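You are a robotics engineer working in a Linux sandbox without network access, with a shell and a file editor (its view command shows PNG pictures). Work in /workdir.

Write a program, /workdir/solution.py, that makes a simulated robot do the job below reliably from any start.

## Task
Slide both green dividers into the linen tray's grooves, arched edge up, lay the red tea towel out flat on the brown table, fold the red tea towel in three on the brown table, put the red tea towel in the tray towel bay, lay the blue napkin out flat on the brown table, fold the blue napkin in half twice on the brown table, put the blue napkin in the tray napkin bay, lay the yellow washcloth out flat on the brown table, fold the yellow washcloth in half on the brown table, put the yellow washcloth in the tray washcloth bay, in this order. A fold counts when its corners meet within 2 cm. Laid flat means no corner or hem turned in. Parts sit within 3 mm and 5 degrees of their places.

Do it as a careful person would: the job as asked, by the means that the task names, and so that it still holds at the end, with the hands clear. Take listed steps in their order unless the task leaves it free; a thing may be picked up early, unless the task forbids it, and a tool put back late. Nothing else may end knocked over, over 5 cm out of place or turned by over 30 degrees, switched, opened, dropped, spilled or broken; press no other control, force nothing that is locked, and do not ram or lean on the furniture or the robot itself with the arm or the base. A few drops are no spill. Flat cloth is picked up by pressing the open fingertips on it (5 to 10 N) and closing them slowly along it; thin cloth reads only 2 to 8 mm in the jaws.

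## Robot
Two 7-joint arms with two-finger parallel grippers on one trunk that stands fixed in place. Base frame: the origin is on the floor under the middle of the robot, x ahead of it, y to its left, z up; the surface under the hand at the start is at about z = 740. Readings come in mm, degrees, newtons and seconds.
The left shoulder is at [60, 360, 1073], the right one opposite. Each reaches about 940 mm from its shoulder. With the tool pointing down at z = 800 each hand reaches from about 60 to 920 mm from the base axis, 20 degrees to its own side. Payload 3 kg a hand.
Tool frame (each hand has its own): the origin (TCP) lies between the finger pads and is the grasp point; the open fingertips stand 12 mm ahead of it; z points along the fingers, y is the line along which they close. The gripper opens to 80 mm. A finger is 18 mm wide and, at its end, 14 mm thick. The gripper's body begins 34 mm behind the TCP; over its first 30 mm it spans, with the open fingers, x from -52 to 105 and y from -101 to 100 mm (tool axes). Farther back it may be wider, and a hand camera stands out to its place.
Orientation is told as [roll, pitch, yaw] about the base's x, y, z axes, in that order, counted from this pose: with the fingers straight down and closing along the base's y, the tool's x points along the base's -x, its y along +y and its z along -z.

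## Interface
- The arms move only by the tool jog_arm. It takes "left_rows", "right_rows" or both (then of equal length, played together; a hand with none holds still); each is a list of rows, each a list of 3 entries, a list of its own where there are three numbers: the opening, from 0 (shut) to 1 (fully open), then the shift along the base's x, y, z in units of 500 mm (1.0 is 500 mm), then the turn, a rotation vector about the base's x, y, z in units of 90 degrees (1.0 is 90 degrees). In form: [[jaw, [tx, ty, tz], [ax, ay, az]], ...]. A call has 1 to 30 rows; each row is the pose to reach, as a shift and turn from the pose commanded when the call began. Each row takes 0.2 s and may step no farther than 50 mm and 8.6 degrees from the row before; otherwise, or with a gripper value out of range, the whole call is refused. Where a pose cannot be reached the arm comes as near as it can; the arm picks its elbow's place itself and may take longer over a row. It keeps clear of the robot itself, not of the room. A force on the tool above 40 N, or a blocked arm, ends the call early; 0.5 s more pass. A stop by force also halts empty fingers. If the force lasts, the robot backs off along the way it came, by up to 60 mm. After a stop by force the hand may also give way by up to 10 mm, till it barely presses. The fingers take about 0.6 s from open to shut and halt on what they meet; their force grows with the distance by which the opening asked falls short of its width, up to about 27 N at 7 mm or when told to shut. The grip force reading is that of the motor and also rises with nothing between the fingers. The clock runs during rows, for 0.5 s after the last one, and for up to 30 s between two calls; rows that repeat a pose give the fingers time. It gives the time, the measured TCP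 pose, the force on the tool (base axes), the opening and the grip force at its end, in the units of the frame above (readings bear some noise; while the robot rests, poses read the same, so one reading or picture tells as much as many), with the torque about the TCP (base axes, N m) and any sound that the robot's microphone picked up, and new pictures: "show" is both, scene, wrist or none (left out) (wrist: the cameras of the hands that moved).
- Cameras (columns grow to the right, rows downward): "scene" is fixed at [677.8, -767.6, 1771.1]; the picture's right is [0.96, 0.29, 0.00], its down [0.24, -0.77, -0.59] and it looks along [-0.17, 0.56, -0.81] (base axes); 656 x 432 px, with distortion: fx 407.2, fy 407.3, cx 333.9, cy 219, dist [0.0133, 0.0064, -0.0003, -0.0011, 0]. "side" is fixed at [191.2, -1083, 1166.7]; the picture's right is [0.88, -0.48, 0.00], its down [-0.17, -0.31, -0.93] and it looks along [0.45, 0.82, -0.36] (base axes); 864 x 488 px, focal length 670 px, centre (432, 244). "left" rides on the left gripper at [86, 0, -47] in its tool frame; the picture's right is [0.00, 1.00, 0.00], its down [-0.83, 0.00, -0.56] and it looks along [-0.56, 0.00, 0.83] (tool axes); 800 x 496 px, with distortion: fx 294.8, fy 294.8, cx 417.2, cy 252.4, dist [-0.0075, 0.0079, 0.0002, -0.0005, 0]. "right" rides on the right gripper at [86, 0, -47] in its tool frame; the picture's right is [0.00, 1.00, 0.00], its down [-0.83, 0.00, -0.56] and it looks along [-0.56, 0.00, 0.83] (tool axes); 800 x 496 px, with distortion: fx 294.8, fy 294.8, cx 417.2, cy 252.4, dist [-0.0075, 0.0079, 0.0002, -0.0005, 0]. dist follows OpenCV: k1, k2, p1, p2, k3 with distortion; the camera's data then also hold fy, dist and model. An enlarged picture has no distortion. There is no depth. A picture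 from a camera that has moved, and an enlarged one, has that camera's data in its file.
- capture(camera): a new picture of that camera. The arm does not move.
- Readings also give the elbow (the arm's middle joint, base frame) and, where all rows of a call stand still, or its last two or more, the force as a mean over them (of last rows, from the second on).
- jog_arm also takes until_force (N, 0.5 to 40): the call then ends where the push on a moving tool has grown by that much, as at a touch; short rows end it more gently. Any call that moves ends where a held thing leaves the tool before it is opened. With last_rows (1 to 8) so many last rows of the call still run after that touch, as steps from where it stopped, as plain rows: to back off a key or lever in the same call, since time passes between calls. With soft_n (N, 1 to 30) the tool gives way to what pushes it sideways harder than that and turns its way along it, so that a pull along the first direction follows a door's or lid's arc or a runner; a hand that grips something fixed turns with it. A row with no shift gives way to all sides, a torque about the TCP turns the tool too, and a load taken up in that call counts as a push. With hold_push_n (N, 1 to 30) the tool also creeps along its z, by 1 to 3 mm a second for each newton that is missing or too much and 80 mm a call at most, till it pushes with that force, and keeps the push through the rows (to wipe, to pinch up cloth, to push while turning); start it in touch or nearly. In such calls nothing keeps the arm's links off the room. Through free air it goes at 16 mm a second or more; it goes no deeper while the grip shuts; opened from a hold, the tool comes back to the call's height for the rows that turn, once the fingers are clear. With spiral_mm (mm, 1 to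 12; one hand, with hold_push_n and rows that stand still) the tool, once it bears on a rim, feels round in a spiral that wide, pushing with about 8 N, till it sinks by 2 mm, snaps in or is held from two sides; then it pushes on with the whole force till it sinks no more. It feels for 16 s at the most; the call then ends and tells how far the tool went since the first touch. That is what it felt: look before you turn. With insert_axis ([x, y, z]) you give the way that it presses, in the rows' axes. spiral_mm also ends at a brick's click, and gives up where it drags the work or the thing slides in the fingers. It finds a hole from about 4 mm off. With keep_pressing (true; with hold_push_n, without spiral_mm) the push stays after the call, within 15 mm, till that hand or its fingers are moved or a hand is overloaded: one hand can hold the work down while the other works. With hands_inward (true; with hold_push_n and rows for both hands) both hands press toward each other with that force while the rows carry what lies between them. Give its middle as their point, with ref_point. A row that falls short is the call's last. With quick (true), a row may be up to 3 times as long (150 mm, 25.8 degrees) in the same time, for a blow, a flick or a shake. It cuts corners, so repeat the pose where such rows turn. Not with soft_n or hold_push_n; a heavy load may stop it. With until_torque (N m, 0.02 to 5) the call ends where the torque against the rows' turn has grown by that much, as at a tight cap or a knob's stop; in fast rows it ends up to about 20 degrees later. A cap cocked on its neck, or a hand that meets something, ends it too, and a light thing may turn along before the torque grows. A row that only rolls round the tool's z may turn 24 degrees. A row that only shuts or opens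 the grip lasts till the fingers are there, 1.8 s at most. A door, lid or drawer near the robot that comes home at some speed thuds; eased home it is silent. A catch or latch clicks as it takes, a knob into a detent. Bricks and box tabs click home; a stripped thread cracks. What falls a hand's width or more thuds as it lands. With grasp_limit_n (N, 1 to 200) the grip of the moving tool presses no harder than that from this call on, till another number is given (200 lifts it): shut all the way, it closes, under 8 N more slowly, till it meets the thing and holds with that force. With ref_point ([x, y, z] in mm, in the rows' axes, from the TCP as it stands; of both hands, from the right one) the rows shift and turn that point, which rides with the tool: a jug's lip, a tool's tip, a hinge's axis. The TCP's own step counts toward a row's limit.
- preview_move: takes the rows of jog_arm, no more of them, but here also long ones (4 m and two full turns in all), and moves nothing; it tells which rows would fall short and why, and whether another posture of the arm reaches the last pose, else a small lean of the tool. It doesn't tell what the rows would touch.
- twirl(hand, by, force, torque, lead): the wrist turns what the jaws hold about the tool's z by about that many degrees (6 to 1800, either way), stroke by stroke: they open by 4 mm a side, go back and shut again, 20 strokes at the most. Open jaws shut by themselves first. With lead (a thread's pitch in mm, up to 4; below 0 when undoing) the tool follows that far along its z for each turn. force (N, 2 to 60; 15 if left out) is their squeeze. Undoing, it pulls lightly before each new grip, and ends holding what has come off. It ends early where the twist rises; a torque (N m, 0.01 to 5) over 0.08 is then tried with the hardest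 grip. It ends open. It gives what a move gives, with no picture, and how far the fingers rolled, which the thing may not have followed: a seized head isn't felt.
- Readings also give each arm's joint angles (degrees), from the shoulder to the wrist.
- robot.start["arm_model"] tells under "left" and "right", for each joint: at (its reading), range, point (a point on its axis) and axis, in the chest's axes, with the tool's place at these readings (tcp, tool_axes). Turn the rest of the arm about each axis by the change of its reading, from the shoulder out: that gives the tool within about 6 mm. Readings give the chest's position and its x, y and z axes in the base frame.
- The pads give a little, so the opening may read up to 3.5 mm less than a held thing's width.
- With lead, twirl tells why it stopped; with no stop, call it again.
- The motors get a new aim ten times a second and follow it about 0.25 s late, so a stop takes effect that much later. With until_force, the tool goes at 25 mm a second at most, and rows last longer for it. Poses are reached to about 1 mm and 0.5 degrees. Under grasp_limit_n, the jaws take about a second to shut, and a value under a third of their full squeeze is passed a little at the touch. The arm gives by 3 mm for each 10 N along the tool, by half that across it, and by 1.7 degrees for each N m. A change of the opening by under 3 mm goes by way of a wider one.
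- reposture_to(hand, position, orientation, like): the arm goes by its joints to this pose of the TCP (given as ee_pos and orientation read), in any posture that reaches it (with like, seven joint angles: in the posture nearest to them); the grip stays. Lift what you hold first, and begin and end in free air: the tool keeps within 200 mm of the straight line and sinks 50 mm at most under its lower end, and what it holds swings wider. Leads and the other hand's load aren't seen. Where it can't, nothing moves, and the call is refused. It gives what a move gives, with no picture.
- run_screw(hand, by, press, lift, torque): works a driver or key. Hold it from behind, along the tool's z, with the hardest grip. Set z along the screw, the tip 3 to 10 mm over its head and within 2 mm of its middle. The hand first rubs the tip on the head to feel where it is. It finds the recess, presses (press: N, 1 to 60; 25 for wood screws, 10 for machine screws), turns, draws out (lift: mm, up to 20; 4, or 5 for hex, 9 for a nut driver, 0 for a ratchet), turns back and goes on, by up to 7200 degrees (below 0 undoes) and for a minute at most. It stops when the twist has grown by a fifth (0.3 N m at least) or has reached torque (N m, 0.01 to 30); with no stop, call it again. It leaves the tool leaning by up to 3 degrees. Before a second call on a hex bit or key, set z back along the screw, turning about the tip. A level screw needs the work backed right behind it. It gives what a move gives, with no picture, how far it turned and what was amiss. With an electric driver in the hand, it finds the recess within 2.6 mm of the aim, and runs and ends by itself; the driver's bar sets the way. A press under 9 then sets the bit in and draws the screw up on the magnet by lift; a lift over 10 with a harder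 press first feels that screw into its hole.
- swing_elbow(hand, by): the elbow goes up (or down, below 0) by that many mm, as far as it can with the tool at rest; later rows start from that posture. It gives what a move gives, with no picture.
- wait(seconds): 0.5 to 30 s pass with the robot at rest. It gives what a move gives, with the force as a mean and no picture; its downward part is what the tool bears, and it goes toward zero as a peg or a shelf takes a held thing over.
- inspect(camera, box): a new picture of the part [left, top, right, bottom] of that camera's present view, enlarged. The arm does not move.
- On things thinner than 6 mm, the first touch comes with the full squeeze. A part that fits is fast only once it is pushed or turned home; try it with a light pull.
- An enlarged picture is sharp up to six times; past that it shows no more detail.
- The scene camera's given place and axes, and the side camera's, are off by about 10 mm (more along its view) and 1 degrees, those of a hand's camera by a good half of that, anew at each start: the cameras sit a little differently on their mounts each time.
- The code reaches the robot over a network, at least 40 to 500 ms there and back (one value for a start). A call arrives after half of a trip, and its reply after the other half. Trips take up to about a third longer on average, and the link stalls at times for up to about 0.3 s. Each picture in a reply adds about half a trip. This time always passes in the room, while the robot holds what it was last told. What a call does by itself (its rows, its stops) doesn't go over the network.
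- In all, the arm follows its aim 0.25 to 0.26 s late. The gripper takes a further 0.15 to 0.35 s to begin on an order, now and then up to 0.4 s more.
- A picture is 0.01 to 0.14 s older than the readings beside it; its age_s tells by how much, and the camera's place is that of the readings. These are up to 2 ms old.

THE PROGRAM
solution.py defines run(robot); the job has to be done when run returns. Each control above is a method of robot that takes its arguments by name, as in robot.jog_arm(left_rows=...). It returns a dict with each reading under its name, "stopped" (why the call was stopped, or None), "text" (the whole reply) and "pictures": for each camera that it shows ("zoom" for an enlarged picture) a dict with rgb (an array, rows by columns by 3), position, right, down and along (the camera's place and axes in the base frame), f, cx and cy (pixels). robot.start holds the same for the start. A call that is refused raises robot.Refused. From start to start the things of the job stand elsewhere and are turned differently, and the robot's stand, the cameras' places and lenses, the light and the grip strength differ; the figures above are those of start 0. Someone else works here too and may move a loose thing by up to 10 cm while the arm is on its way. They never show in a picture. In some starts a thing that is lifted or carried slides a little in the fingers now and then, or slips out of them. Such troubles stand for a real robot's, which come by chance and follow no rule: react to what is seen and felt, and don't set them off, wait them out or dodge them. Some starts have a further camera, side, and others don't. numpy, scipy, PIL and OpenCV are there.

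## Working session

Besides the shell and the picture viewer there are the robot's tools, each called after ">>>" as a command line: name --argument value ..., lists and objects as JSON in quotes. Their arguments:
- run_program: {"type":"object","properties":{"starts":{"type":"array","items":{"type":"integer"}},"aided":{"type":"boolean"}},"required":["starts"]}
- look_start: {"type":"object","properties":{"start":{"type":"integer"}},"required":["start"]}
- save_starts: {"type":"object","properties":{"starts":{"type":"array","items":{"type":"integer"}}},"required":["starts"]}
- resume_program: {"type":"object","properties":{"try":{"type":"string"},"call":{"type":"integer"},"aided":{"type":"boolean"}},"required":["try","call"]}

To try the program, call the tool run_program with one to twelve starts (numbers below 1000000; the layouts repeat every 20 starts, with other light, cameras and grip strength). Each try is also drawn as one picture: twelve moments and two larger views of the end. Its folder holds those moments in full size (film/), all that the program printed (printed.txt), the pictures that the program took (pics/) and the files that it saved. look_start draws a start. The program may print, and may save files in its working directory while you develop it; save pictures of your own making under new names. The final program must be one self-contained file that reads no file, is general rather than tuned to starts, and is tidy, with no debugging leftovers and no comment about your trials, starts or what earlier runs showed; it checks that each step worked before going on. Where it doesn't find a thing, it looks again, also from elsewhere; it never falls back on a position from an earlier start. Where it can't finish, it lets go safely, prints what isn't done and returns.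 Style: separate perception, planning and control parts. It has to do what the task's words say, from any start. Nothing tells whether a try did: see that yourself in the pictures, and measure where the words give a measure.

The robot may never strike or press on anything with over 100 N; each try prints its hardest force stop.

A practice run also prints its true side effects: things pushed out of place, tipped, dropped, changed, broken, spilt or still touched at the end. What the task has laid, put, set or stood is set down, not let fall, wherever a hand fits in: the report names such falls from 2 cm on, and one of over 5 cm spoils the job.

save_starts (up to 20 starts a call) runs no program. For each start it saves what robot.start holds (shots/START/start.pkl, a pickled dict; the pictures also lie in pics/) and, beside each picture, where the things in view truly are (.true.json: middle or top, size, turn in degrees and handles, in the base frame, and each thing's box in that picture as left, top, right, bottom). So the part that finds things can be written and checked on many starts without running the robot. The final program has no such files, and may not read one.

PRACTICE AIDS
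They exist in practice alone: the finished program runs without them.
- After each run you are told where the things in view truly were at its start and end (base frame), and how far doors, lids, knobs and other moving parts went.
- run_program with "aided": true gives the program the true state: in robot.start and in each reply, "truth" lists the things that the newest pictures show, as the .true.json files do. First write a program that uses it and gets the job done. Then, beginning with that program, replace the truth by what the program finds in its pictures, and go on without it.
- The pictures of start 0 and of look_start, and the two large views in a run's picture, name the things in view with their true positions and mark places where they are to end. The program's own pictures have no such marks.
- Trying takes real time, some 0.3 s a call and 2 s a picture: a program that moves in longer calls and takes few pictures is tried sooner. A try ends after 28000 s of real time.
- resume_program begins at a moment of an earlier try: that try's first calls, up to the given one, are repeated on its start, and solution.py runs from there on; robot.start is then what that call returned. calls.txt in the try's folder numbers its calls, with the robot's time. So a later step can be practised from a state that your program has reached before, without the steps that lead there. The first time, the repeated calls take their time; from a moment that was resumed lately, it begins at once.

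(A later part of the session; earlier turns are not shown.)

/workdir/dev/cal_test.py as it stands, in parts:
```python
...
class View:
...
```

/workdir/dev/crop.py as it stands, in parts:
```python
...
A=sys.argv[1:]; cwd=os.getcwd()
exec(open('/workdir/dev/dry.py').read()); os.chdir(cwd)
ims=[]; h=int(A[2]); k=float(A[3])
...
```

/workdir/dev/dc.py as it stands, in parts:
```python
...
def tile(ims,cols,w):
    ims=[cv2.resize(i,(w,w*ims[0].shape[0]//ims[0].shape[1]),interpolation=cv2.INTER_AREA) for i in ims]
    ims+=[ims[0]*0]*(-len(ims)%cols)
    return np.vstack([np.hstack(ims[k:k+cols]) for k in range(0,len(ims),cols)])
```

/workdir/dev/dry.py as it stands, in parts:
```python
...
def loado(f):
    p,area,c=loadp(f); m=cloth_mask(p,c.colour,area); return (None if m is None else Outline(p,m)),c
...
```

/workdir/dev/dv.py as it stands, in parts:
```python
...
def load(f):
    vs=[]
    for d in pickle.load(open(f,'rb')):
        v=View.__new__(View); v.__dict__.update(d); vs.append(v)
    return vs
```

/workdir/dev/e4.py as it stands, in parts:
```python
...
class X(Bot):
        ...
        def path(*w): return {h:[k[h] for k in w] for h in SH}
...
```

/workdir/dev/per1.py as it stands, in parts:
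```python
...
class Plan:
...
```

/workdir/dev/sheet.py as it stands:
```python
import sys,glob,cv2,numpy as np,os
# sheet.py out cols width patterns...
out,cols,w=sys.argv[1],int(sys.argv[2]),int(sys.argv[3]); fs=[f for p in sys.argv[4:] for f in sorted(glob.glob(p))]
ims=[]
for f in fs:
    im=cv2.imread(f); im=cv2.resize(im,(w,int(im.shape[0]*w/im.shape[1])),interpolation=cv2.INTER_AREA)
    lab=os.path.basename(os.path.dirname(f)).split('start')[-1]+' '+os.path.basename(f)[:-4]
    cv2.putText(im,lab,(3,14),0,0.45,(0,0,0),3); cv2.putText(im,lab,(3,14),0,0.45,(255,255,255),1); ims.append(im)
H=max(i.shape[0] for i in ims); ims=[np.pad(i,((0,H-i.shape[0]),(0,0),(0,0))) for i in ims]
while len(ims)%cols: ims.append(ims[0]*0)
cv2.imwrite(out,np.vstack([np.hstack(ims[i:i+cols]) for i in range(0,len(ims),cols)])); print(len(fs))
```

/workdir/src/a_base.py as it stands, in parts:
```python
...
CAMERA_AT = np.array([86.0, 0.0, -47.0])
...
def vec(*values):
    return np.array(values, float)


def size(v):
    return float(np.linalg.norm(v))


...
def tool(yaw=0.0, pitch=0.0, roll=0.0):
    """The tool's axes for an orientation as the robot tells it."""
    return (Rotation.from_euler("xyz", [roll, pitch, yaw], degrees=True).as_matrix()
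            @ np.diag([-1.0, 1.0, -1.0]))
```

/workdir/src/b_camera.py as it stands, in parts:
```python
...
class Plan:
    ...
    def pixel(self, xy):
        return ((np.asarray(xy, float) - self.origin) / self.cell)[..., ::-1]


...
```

View /workdir/v/a.png

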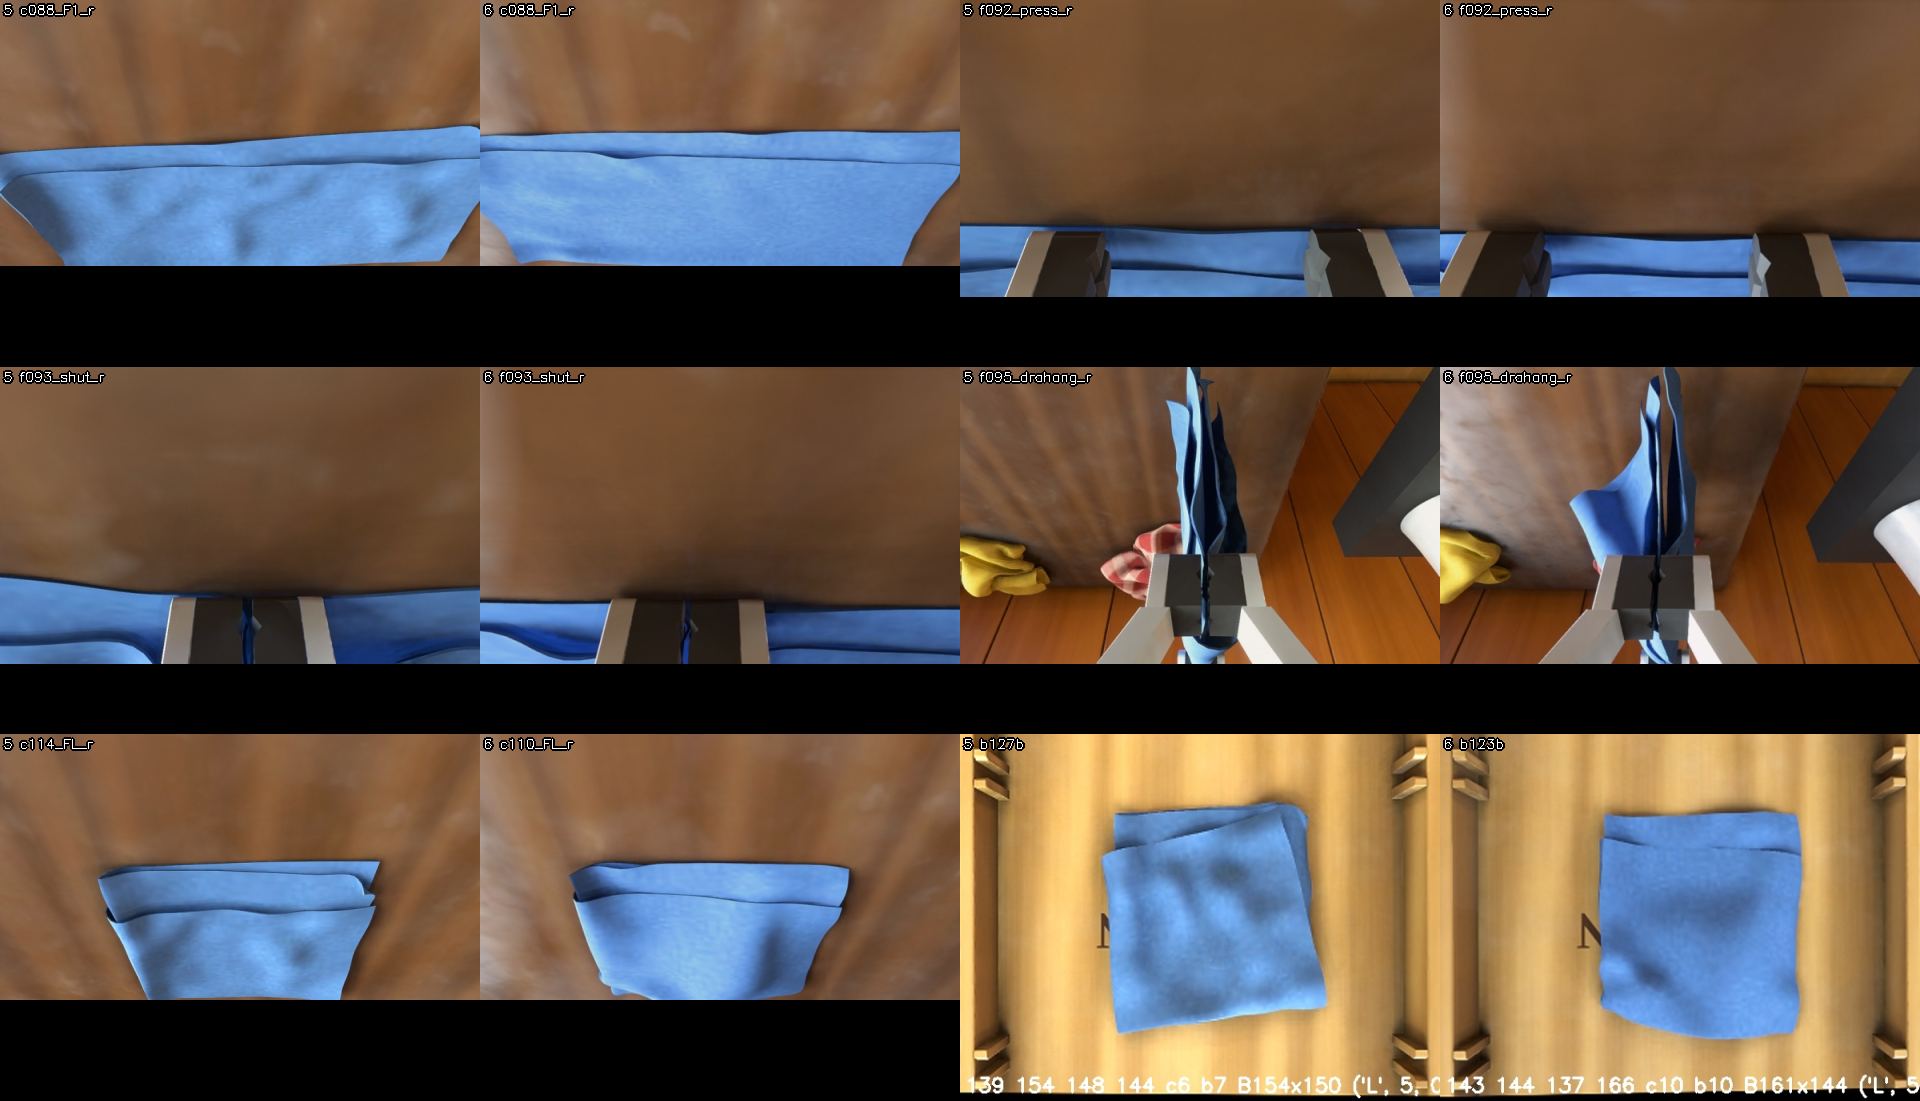

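View /workdir/v/b.png

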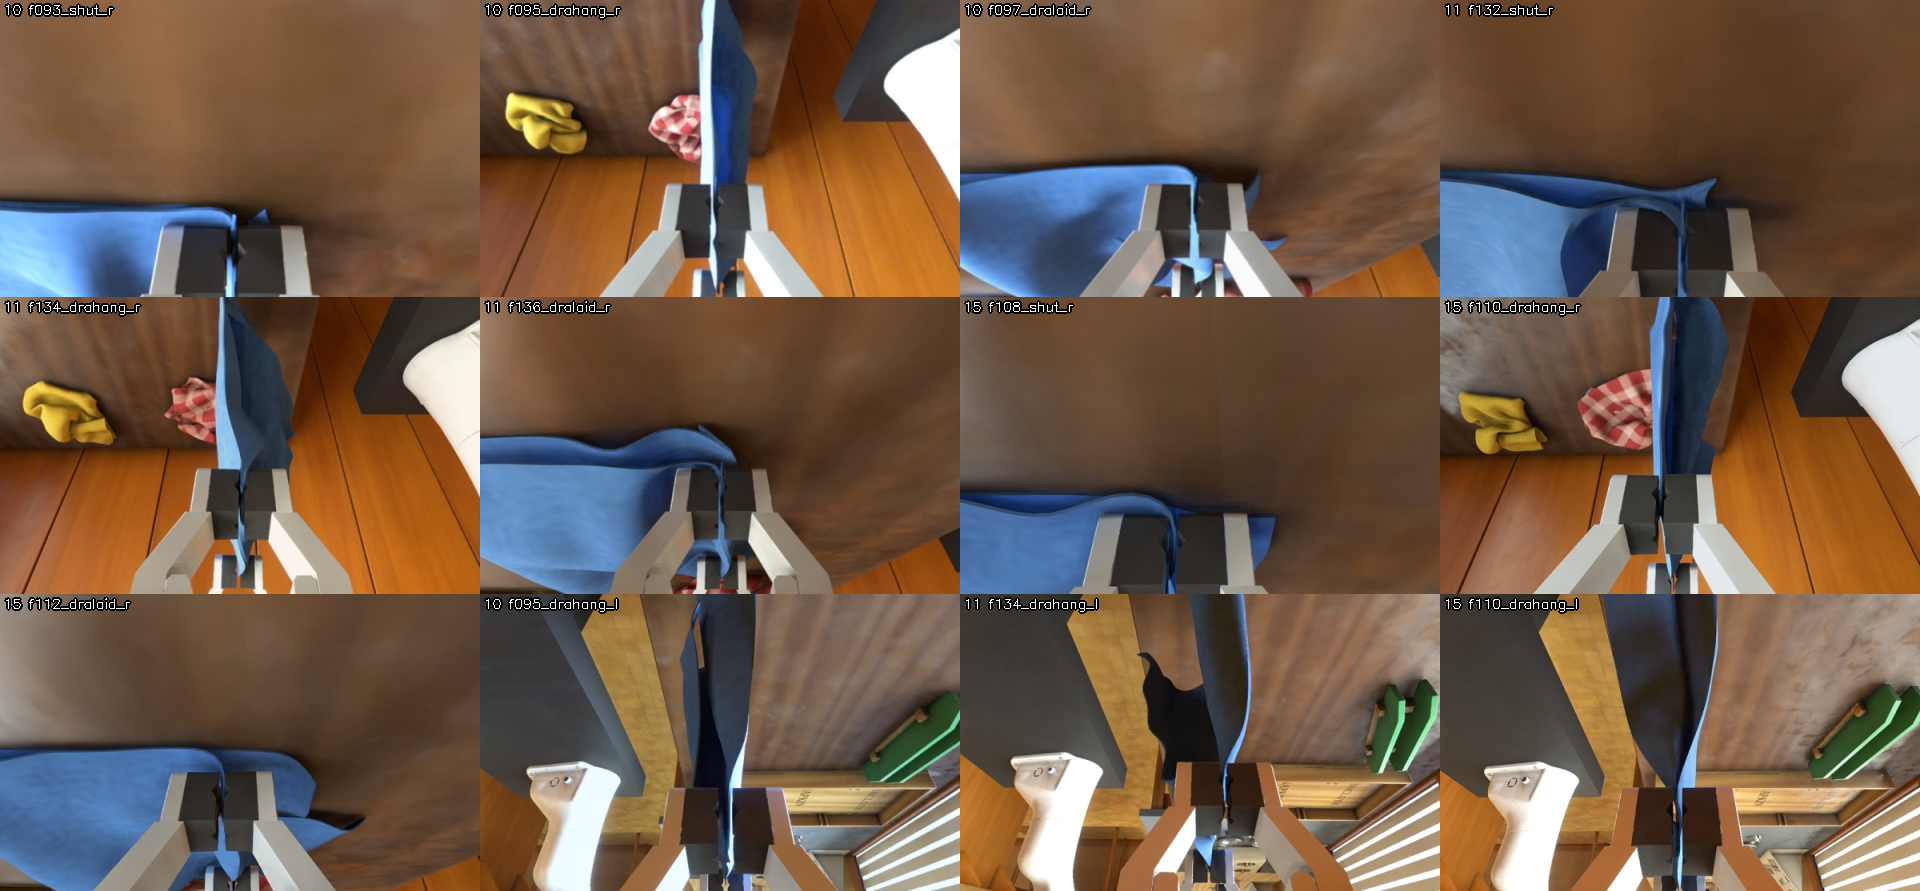

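```bash
cd /workdir; sed -n 1,75p src/b_camera.py; grep -n "Nip(\|_replace" dev/x7.py dev/x8.py dev/x9.py dev/x10.py | cut -c1-220; for s in 5 6; do grep -A9 "FOLD blue 2" runs/028_start$s/log.txt | grep "pinch" | sed 's/ g[0-9.]* J\[[^]]*\] E\[[^]]*\]//g' | cut -c1-220; done; ls runs/028_start6
```

```text
# ======================================================================================
# Perception: cameras
# ======================================================================================

class View:
    """A hand camera's picture with its geometry, corrected by the camera's mount error."""

    def __init__(self, picture, mount=np.zeros(6)):
        self.rgb = picture["rgb"]
        u, _, vt = np.linalg.svd(
            np.column_stack([picture["right"], picture["down"], picture["along"]]))
        self.at = np.array(picture["position"], float) + u @ vt @ mount[:3]
        self.axes = u @ vt @ Rotation.from_rotvec(mount[3:]).as_matrix()
        self.matrix = np.array([[picture["f"], 0, picture["cx"]],
                                [0, picture.get("fy", picture["f"]), picture["cy"]],
                                [0, 0, 1]], float)
        self.dist = np.array(picture.get("dist", np.zeros(5)), float)

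    def slopes(self, points):
        """Where points lie on the image plane at unit distance."""
        local = (np.asarray(points, float) - self.at) @ self.axes
        return local[..., :2] / np.maximum(local[..., 2:], 1e-3)

    def slopes_of_pixels(self, pixels):
        pixels = np.asarray(pixels, float).reshape(-1, 1, 2)
        return cv2.undistortPoints(pixels, self.matrix, self.dist).reshape(-1, 2)

    def pixels(self, slopes):
        x, y = np.moveaxis(np.clip(slopes, -2.5, 2.5), -1, 0)
        k1, k2, p1, p2, k3 = self.dist
        r2 = x * x + y * y
        gain = 1 + r2 * (k1 + r2 * (k2 + r2 * k3))
        bent = np.stack([x * gain + 2 * p1 * x * y + p2 * (r2 + 2 * x * x),
                         y * gain + 2 * p2 * x * y + p1 * (r2 + 2 * y * y)], -1)
        return bent * np.diag(self.matrix)[:2] + self.matrix[:2, 2]

    def sees(self, slopes):
        """True where the picture shows the room: within its frame and off the open fingers."""
        pixels = self.pixels(slopes)
        framed = ((pixels > 2) & (pixels < vec(*self.rgb.shape[1::-1]) - 3)).all(-1)
        fingers = (slopes[..., 1] > 0.25) & (abs(slopes[..., 0]) > 0.3) | (slopes[..., 1] > 0.7)
        return framed & ~fingers

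    def rays(self, slopes):
        return lifted(slopes, 1) @ self.axes.T

    def on_level(self, slopes, z):
        """Where the rays through image points meet the level z."""
        rays = self.rays(slopes)
        return self.at[:2] + rays[..., :2] * (z - self.at[2]) / np.minimum(rays[..., 2:], -0.05)

    def colours(self, points):
        """The colours at a 2-D array of points, and where they are valid."""
        slopes = self.slopes(points)
        pixels = self.pixels(slopes).astype(np.float32)
        rgb = cv2.remap(self.rgb, pixels[..., 0], pixels[..., 1], cv2.INTER_CUBIC)
        return rgb, self.sees(slopes)


class Plan:
    """A view redrawn as a map of one level; rows run along x and columns along y."""

    def __init__(self, view, centre, half, z, cell=1.0):
        self.origin, self.cell = np.asarray(centre, float)[:2] - half, cell
        steps = cell * np.arange(int(2 * half / cell))
        self.xy = self.origin + np.stack(np.meshgrid(steps, steps, indexing="ij"), -1)
        self.rgb, self.seen = view.colours(lifted(self.xy, z))

    def place(self, pixels):
        return self.origin + self.cell * np.asarray(pixels, float)[..., ::-1]

    def pixel(self, xy):
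        return ((np.asarray(xy, float) - self.origin) / self.cell)[..., ::-1]

dev/x7.py:13:H46,H60=Nip(16,50,.5,0,9),Nip(30,64,.5,0,9)
dev/x7.py:47:            ok=H.pinch(N,{'left':grips['left']},Nip(w/2,w,.5,0,8),2); wide(arms,['right'],'Mhalf')
dev/x7.py:49:        else: ok=H.pinch(N,grips,Nip(w/2,w,.5,0,int(kind[1:])),2)
dev/x8.py:44:            count.append(0); k=(key//2+len(count))%2; LAST['var']=('H46','L32')[k]; NIPS[c.name]=(STACK_NIP,Nip(32,44,0,8))[k]; return ms(s,c,o)
dev/x8.py:45:        b=(14,18,22,28)[count[0]%4]; count[0]+=1; LAST['var']='L%d'%b; NIPS[c.name]=Nip(b,b+12,0,7)
dev/x9.py:28:TN=dict(H=Nip(46,54,.5,9,0),A=Nip(46,54,0,9,2.5),B=Nip(32,40,0,9,2.5),C=Nip(60,68,.25,9,2),D=Nip(46,54,.5,9,2.5),E=Nip(46,54,0,9,0),F=Nip(46,49,1,9,2.5),G=Nip(46,54,0,9,4))
dev/x9.py:78:                o=L.fold(c,o,c.folds[0]._replace(share=.5+s/580))
dev/x9.py:81:                    o=L.fold(c,o,c.folds[1]._replace(nip=PLIES_NIP._replace(peel=peel))); SPLIT.clear(); close_look(arms,LAST['o'],'b%d_%d'%(s,peel)+'YN'[not o])
dev/x10.py:40:A_NIP=Nip(46,54,0,9,2.5,0,2.5)
dev/x10.py:42:         T=dict(nip=SPINE_NIP._replace(drift=.25)))
dev/x10.py:55:                o=L.fold(c,o,c.folds[1]._replace(nip=PLIES_NIP._replace(slide=slide)))
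[91] pinch<make_fold t=273.0  l:[560.4,255.9,764.8][0.0,-12.1,-84.2] F[0.3 0.  0.2] w43.7 r:[573.0,113.6,765.9][-0.2,-12.0,95.5] F[-0.4 -0.3 -0.5] w44.1
[92] press<pinch t=274.7 hold inse  l:[559.8,255.8,755.1][-0.1,-12.0,-84.2] F[-2.1  0.1  7.9] w43.7 r:[573.8,114.1,754.5][-0.3,-12.1,96.0] F[-1.5  0.1  5.8] w44.1
[93] press<pinch t=279.9 hold inse  l:[550.3,345.3,755.2][0.1,-12.0,-84.4] F[ 1.1 -1.2  6.5] w2.6 r:[564.9,203.9,754.4][0.0,-12.1,95.5] F[-0.1 -1.4  6.1] w2.1
[91] pinch<make_fold t=250.7  l:[561.2,252.4,764.9][-0.1,-11.9,-88.3] F[1.1 0.2 0.5] w44.2 r:[564.5,112.1,764.9][-0.1,-11.9,91.7] F[-0.1 -0.6 -0.6] w44.0
[92] press<pinch t=252.4 hold inse  l:[560.3,251.6,755.1][-0.1,-12.2,-87.9] F[-1.9 -1.8  7.4] w44.1 r:[565.4,112.2,754.0][-0.1,-12.3,92.1] F[-0.7 -1.3  6.7] w44.0
[93] press<pinch t=258.1 hold inse  l:[561.0,252.6,755.2][0.3,-12.0,-88.1] F[-0.8 -0.8  6.4] w9.0 r:[565.8,112.4,754.0][-0.1,-12.0,91.7] F[1.  0.2 5.8] w1.8
b123b.jpg
bay123b.pkl
c088_F1_r.jpg
c088_F1_r.pkl
c110_FL_r.jpg
c110_FL_r.pkl
c126_bay_r.jpg
c126_bay_r.pkl
calls.txt
f092_press_l.jpg
f092_press_r.jpg
f093_shut_l.jpg
f093_shut_r.jpg
f095_drahang_l.jpg
f095_drahang_r.jpg
f096_dralaid_l.jpg
f096_dralaid_r.jpg
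f115_layhang_r.jpg
f117_laydown_r.jpg
f118_bacopen_r.jpg
film
film.png
last.jpg
log.txt
o010r.jpg
o020b.jpg
o031y.jpg
o041b.jpg
o056b.jpg
o071b.jpg
o085b.jpg
o103b.jpg
p010.pkl
p020.pkl
p031.pkl
p041.pkl
p056.pkl
p071.pkl
p085.pkl
p103.pkl
pics
printed.txt
solution.py
t107_FL.jpg
```

```bash
cd /workdir; ls runs/028_start6/pics | tail -42 | tr '\n' ' '; cat > /tmp/q.py <<'E'
exec(open('/workdir/dev/dry.py').read())
import json,re
ims=[]
for s in (5,6,10,11,15,17,26,27):
    d=f'/workdir/runs/028_start{s}/'
    f=glob.glob(d+'c*_F1_r.pkl')[0]; mount=pickle.load(open(f,'rb'))[2]; n1=int(os.path.basename(f)[1:4])
    txt=open(d+'log.txt').read(); l=[l for l in txt[txt.index('FOLD blue 2'):].split('\n') if 'press<pinch' in l][0]
    m=re.search(r'r:(\[[^]]*\])(\[[^]]*\])',l); at=vec(*eval(m[1])); r,p,y=eval(m[2]); ax=tool(y,p,r); tip=at+12.3*ax[:,2]
    for j in sorted(glob.glob(d+'pics/*zoom*.json')):
        c=json.load(open(j))
        if size(vec(*c['position'])-(at+ax@CAMERA_AT))<1.2:
            c['rgb']=cv2.imread(j[:-5]+'.png')[:,:,::-1].copy(); v=View(c,mount); P=Plan(v,tip,50,741.5,.25); im=P.rgb[:,:,::-1].copy()
            for k in (-9,0,9):
                a,b=[tuple(int(q) for q in P.pixel((tip+k*ax[:,0]+e*ax[:,1])[:2])) for e in (-22,22)]
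                cv2.circle(im,a,2,(0,0,255),-1); cv2.circle(im,b,2,(0,0,255),-1)
            cv2.putText(im,str(s),(5,20),0,.7,(255,255,255),2); ims.append(im); print(s,mount[:3],tip); break
cv2.imwrite('/workdir/v/a.png',tile(ims,4,400))
E
python3 /tmp/q.py
```

```text
056_zoom.json 056_zoom.png 075_zoom.json 075_zoom.png 094_zoom.json 094_zoom.png 112_zoom.json 112_zoom.png 115_zoom.json 115_zoom.png 121_zoom.json 121_zoom.png 122_zoom.json 122_zoom.png 124_zoom.json 124_zoom.png 125_zoom.json 125_zoom.png 128_zoom.json 128_zoom.png 129_zoom.json 129_zoom.png 132_zoom.json 132_zoom.png 133_zoom.json 133_zoom.png 140_zoom.json 140_zoom.png 145_zoom.json 145_zoom.png 148_zoom.json 148_zoom.png 155_zoom.json 155_zoom.png 158_zoom.json 158_zoom.png 161_zoom.json 161_zoom.png 166_zoom.json 166_zoom.png 169_zoom.json 169_zoom.png 5 [-1.9 -0.5  4.9] [573.6 116.7 742.5]
6 [ 5.5 -0.1  7.6] [565.3 114.8 742. ]
10 [ 2.5 -3.1 -2.6] [502.9 143.2 742.6]
11 [-0.3 -0.9 -6.7] [501.  141.5 742.9]
15 [6.4 1.4 4.1] [499.7 139.2 743. ]
17 [ 0.6 -5.1 -1. ] [497.7 143.  742.8]
26 [ 4.7  1.4 -8.8] [502.2 144.1 742.8]
27 [-0.8  0.5 -2.9] [493.4 138.1 742.9]
```

View /workdir/v/a.png

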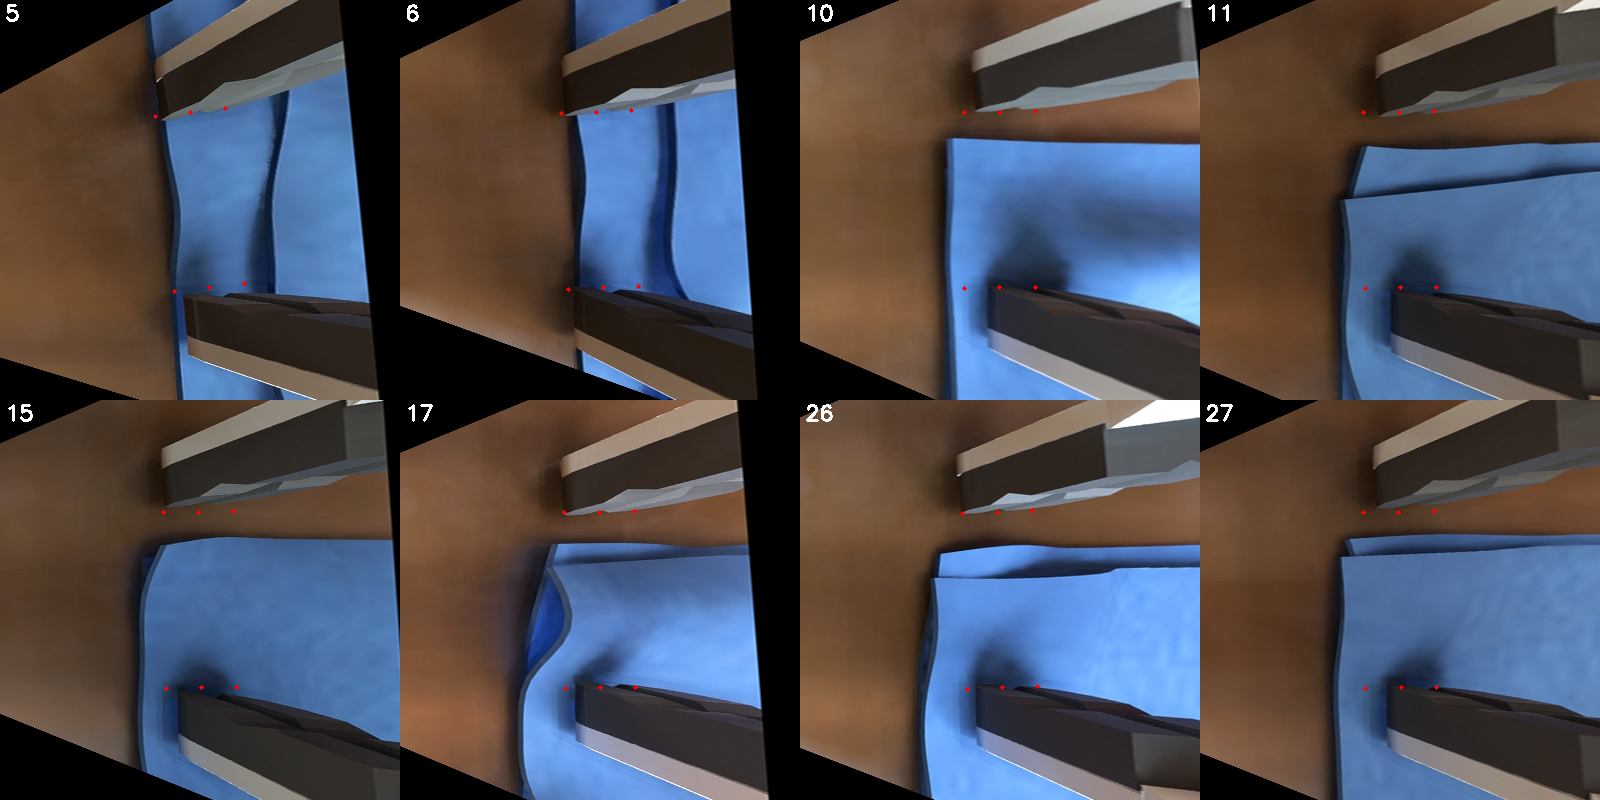

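```bash
cd /workdir; cat > /tmp/q.py <<'E'
exec(open('/workdir/dev/dry.py').read())
ims=[]
for s in (5,6,10,11,15,17,26,27):
    d=f'/workdir/runs/028_start{s}/'
    f=glob.glob(d+'c*_F1_r.pkl')[0]; n1=int(os.path.basename(f)[1:4])
    pf=[p for p in sorted(glob.glob(d+'p[0-9]*.pkl')) if int(p[-7:-4])<n1][-1]; o,c=loado(pf)
    i,j=np.round(o.plan.pixel(o.centre)).astype(int)[::-1]
    im=cv2.resize(o.plan.rgb[i-165:i+165,j-100:j+100,::-1],None,fx=2.3,fy=2.3,interpolation=cv2.INTER_CUBIC)
    print(s,o.mask[i-20:i+20].sum(1).mean())
    cv2.putText(im,str(s),(5,20),0,.7,(255,255,255),2); ims.append(im)
cv2.imwrite('/workdir/v/a.png',tile(ims,4,460))
E
python3 /tmp/q.py
```

```text
5 154.575
6 152.225
10 148.825
11 146.4
15 151.05
17 148.475
26 147.65
27 149.85
```

View /workdir/v/a.png

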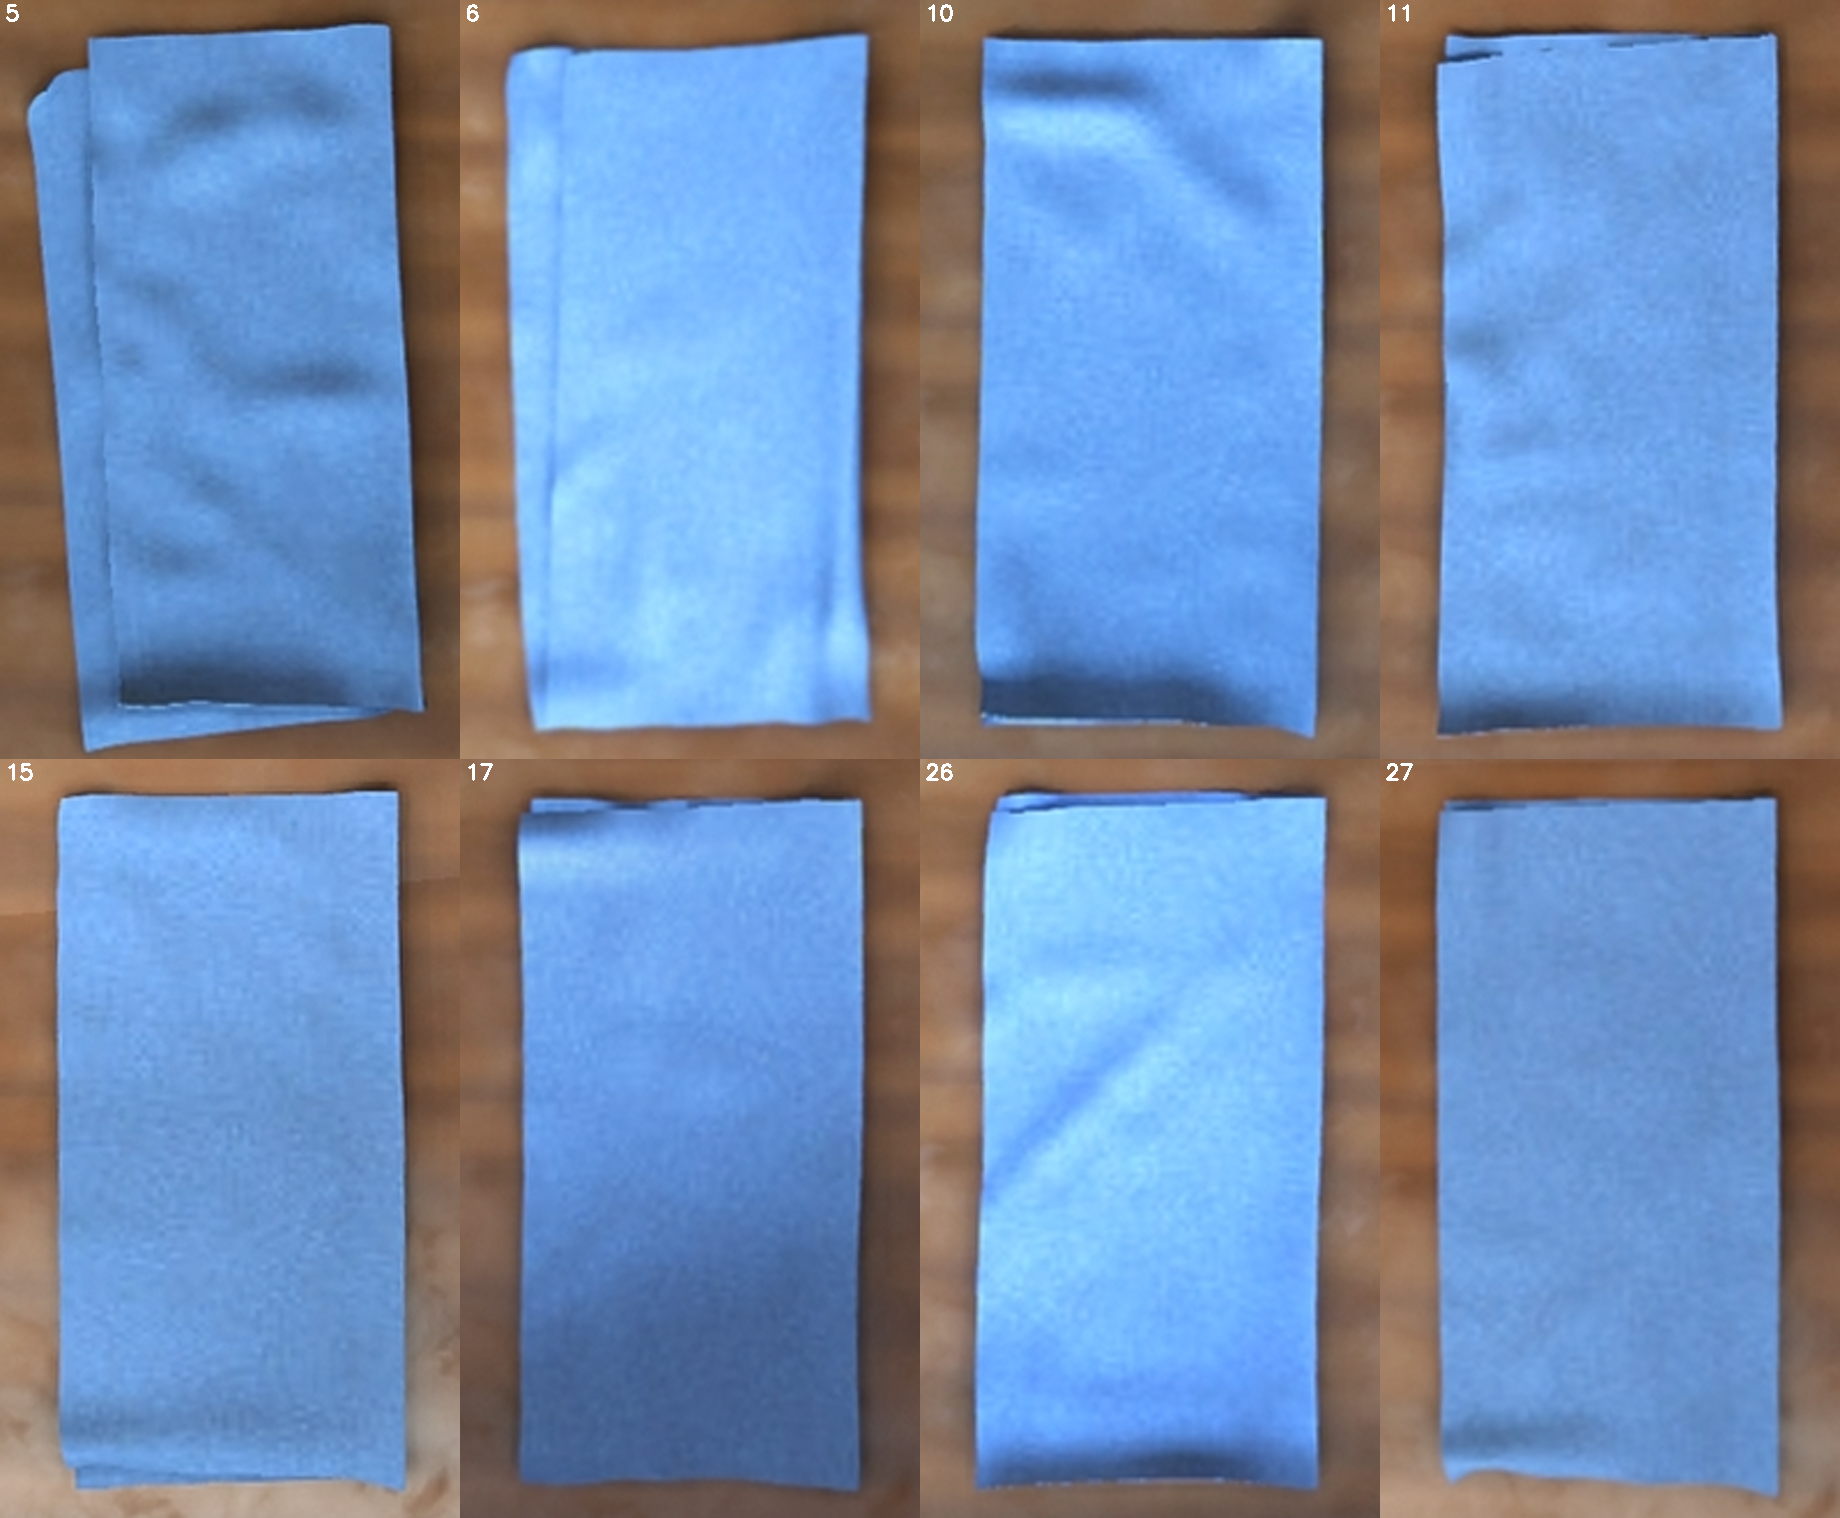

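```bash
cd /workdir; python3 dev/ev.py 026 0 5 6 7 10 11 15 16 17 | sed -E 's/.*FOLD 2[^}]*\}//; s/(top F[^}]*\}).*/\1/'; python3 dev/sheet.py v/a.png 5 384 runs/026_start{0,5,6,7,10,11,15,16,17}/f*shut_r.jpg runs/028_start5/f*shut_l.jpg runs/026_start{0,5,6,7,10,11,15,16,17}/f*shut_l.jpg runs/028_start6/f*shut_l.jpg  runs/026_start{0,5,6,7,10,11,15,16,17}/t*_F?.jpg; sed -n 36,60p dev/x7.py | cut -c1-200
```

```text
 F[2.7,7.0] ![96]force ![97]block ![98]block ![99]block b30 {top FL 184 158 140 176 c35 b28 B178x174}
 F[1.7,2.4] ![107]force ![108]block ![109]block ![110]block {top FL 148 161 149 160 c9 b6 B164x150}
 F[2.3,4.7] ![97]block ![98]block ![99]block ![100]block ![101]block {top FL 157 165 154 164 c16 b16 B167x165}
 F[2.7,3.1] ![96]block ![97]block ![98]block ![99]block {top FL 151 148 147 148 c6 b6 B152x152}
 F[2.5,2.3] ![108]block ![109]block ![110]block ![111]force b31 {top FL 197 150 140 190 c50 b38 B182x185}
 F[2.5,3.2] ![109]force ![110]block ![111]block ![112]block b30 {top FL 177 164 142 170 c26 b30 B184x175}
 F[2.5,2.8] ![82]block ![83]block ![84]block ![85]block {top FF 162 153 144 149 c12 b13 B155x162}
 F[1.9,1.9] ![109]block ![110]block ![111]block ![112]block b34 {top FL 237 138 135 211 c37 b16 B174x207}
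 F[3.5,2.3] ![96]block ![97]block ![98]block ![99]block b32 {top FF 207 142 137 202 c52 b42 B183x182}
29
    def is_flat(o,c):
        if fl(o,c): return True
        f=Frame(o); LAST['near']+=coverage(o,c)>0.88
        return LAST['near']>2 and abs(f.sides-(c.width,c.length)*2).max()<25 and f.cut.max()<20 and f.bulge<16
    def fold_m(o,fold,kind):
        frame=Frame(o,fold.way); e=frame.sides[1::2].mean(); w=60; path=drape_path(e/2-w/2,e/2-w/2,w/2)
        grips=L.fold_grips(N,line_pinches(frame,.5),fold,path)
        if not grips: return log('NOTE noreach')
        if kind=='MS':
            g=grips['right'].pose
            arms.move({'right':[Step(*raised(g,50),74),Step(*raised(g,10))]},step=36,hold=1); arms.push_down('right',2.5,8); arms.rise(['right'],2.5,hold=1)
            ok=H.pinch(N,{'left':grips['left']},Nip(w/2,w,.5,0,8),2); wide(arms,['right'],'Mhalf')
            arms.move({'right':[Step(opening=v) for v in (60,48,36,24,14,6,0,0)]})
        else: ok=H.pinch(N,grips,Nip(w/2,w,.5,0,int(kind[1:])),2)
        ws=[arms.width(h) for h in HANDS]; log('NOTE',kind,ws); wide(arms,HANDS,kind)
        if ok and min(ws)>2.6: return H.drape(N,grips,fold,path)
        H.let_go(grips,(0,0),50); return False
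    def after(cloth,tag,close=True):
        LAST['tag']=tag; o=H.look(cloth); log('NOTE',LAST['text'])
        if close: close_look(arms,o,tag)
        return o
    for cloth,steps in plan:
        try:
            LAST.update(near=0,flatting=True)
            o=L.flatten(cloth); log('NOTE FLAT'); LAST['flatting']=False; handle=cloth.handle
```

View /workdir/v/a.png

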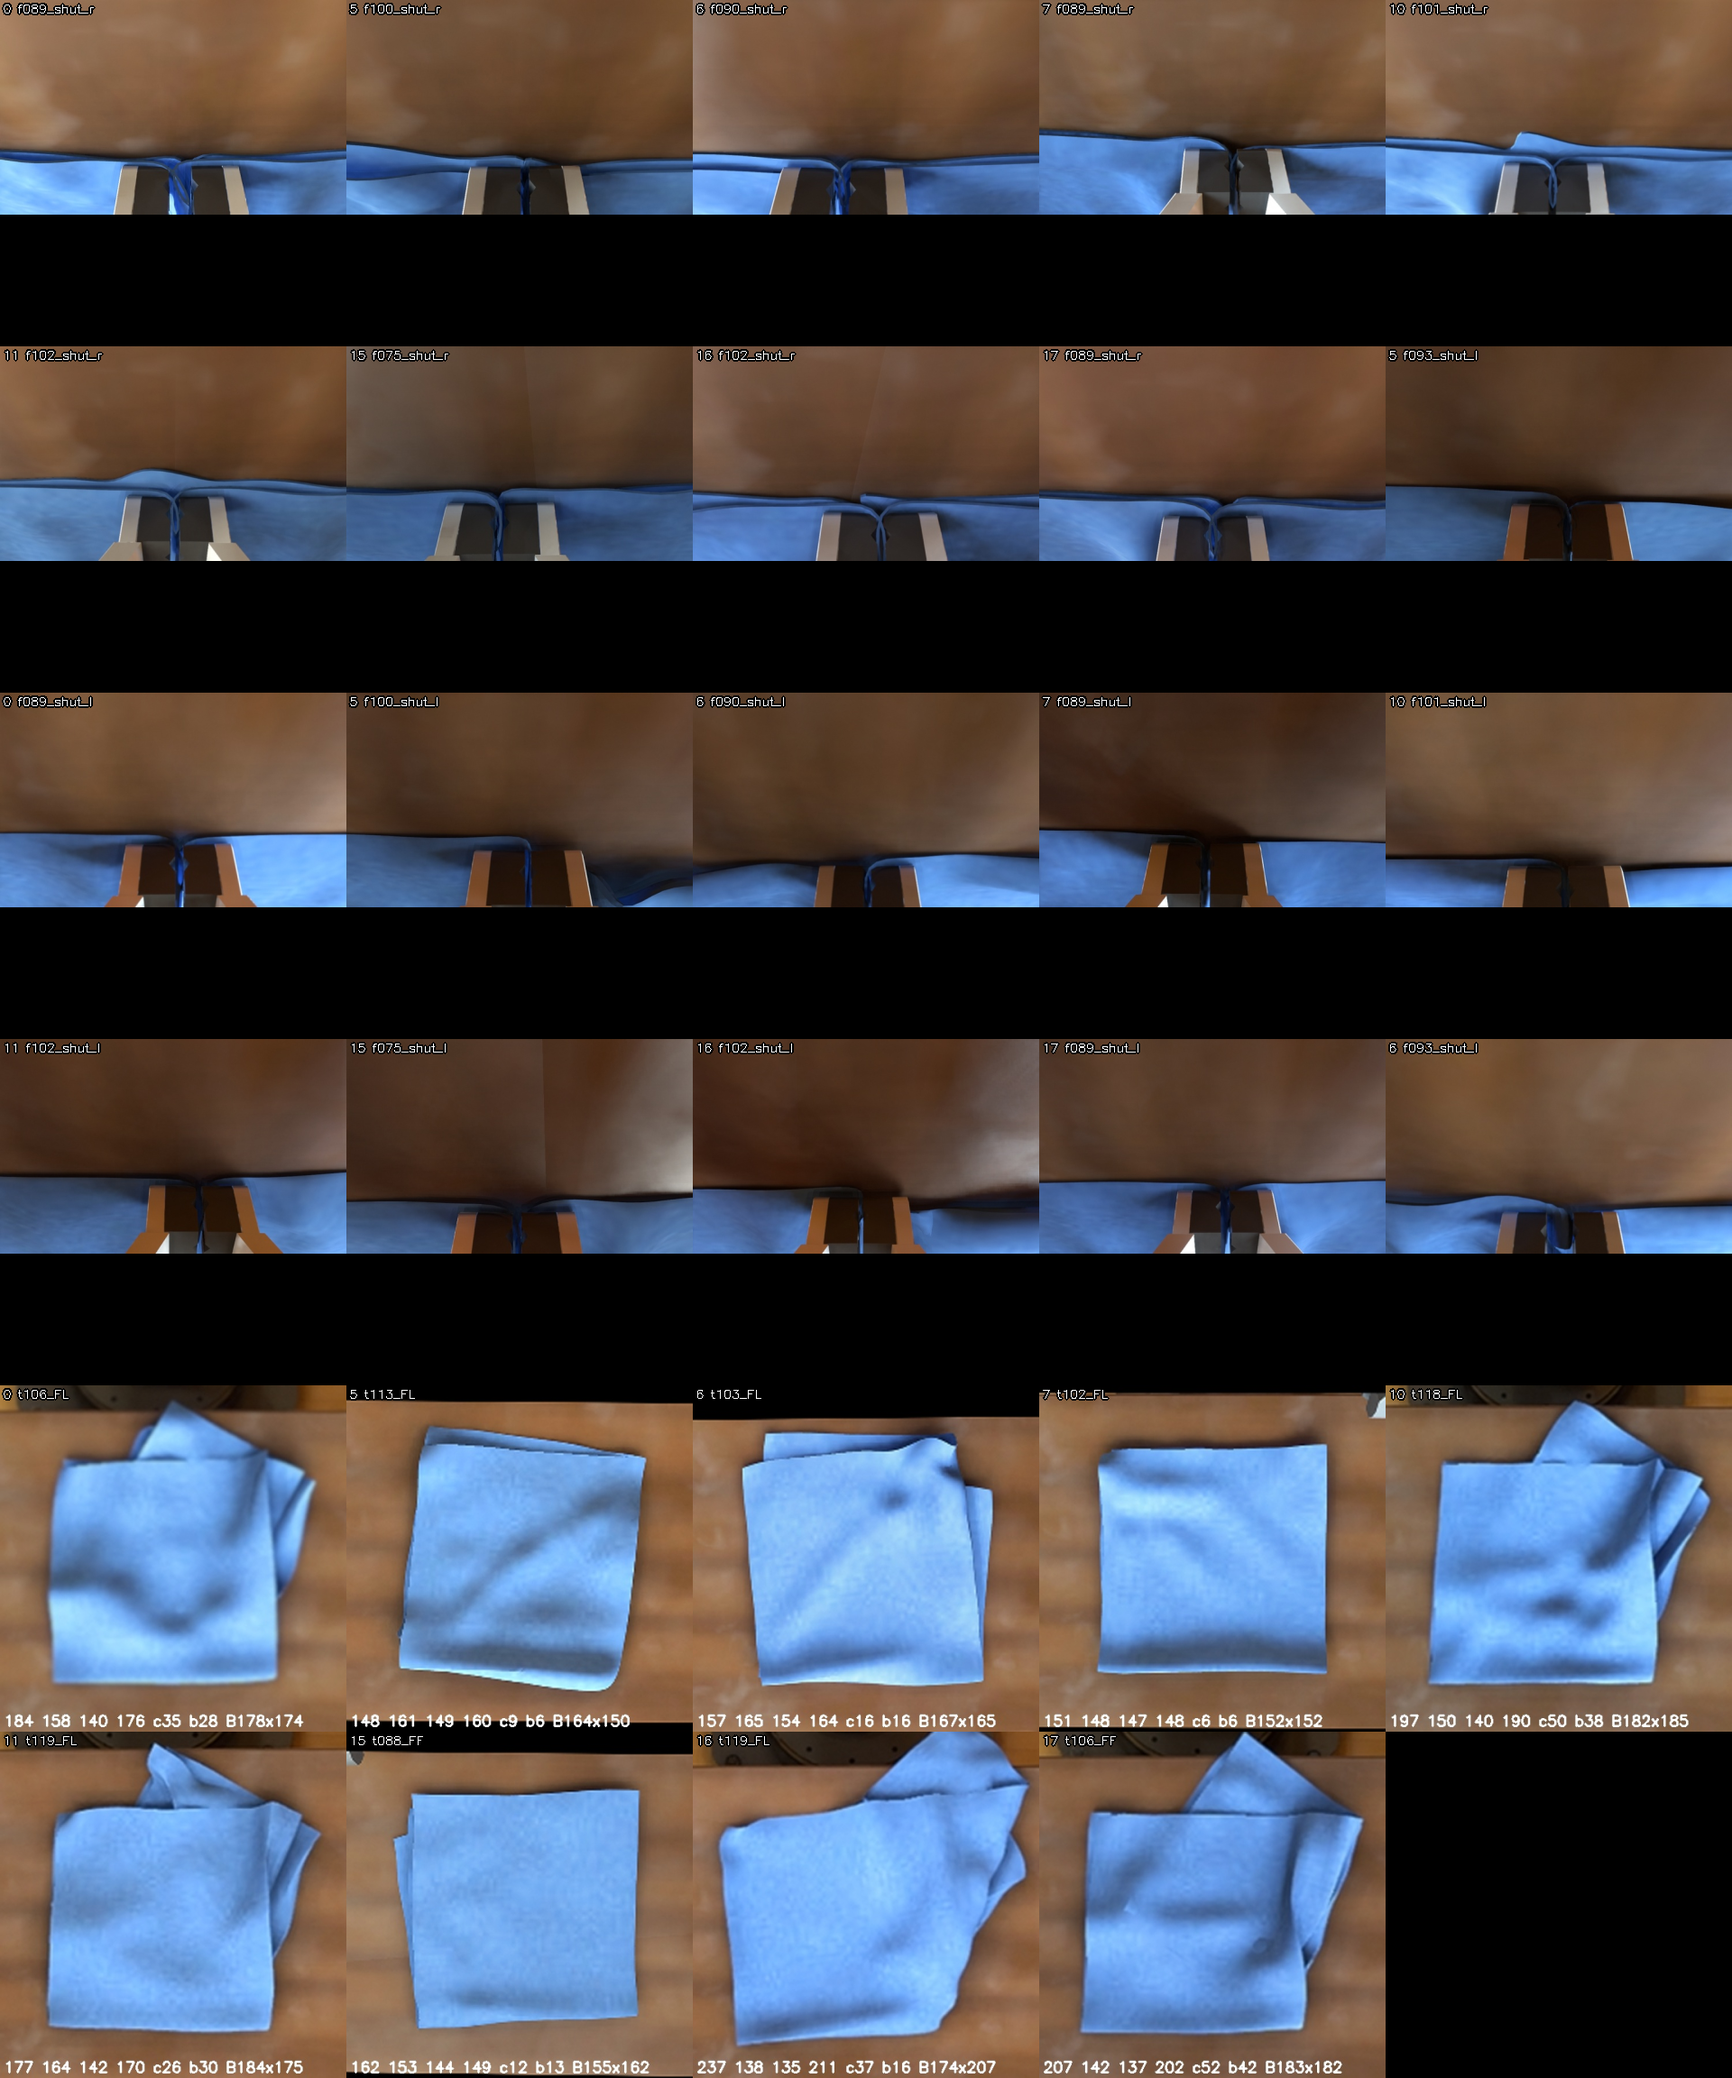

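```bash
cd /workdir; python3 - <<'E'
import cv2,glob,numpy as np
ims=[]
for s in (5,6):
    for pat,box in (('c*F1_r.jpg',(0,170,720,400)),('c*FL_r.jpg',(120,170,600,323))):
        im=cv2.imread(glob.glob(f'runs/028_start{s}/'+pat)[0])[box[1]:box[3],box[0]:box[2]]; ims.append(cv2.resize(im,(1400,447),interpolation=cv2.INTER_CUBIC)[:330])
cv2.imwrite('v/a.png',np.vstack(ims))
E
```

```text
(no output)
```

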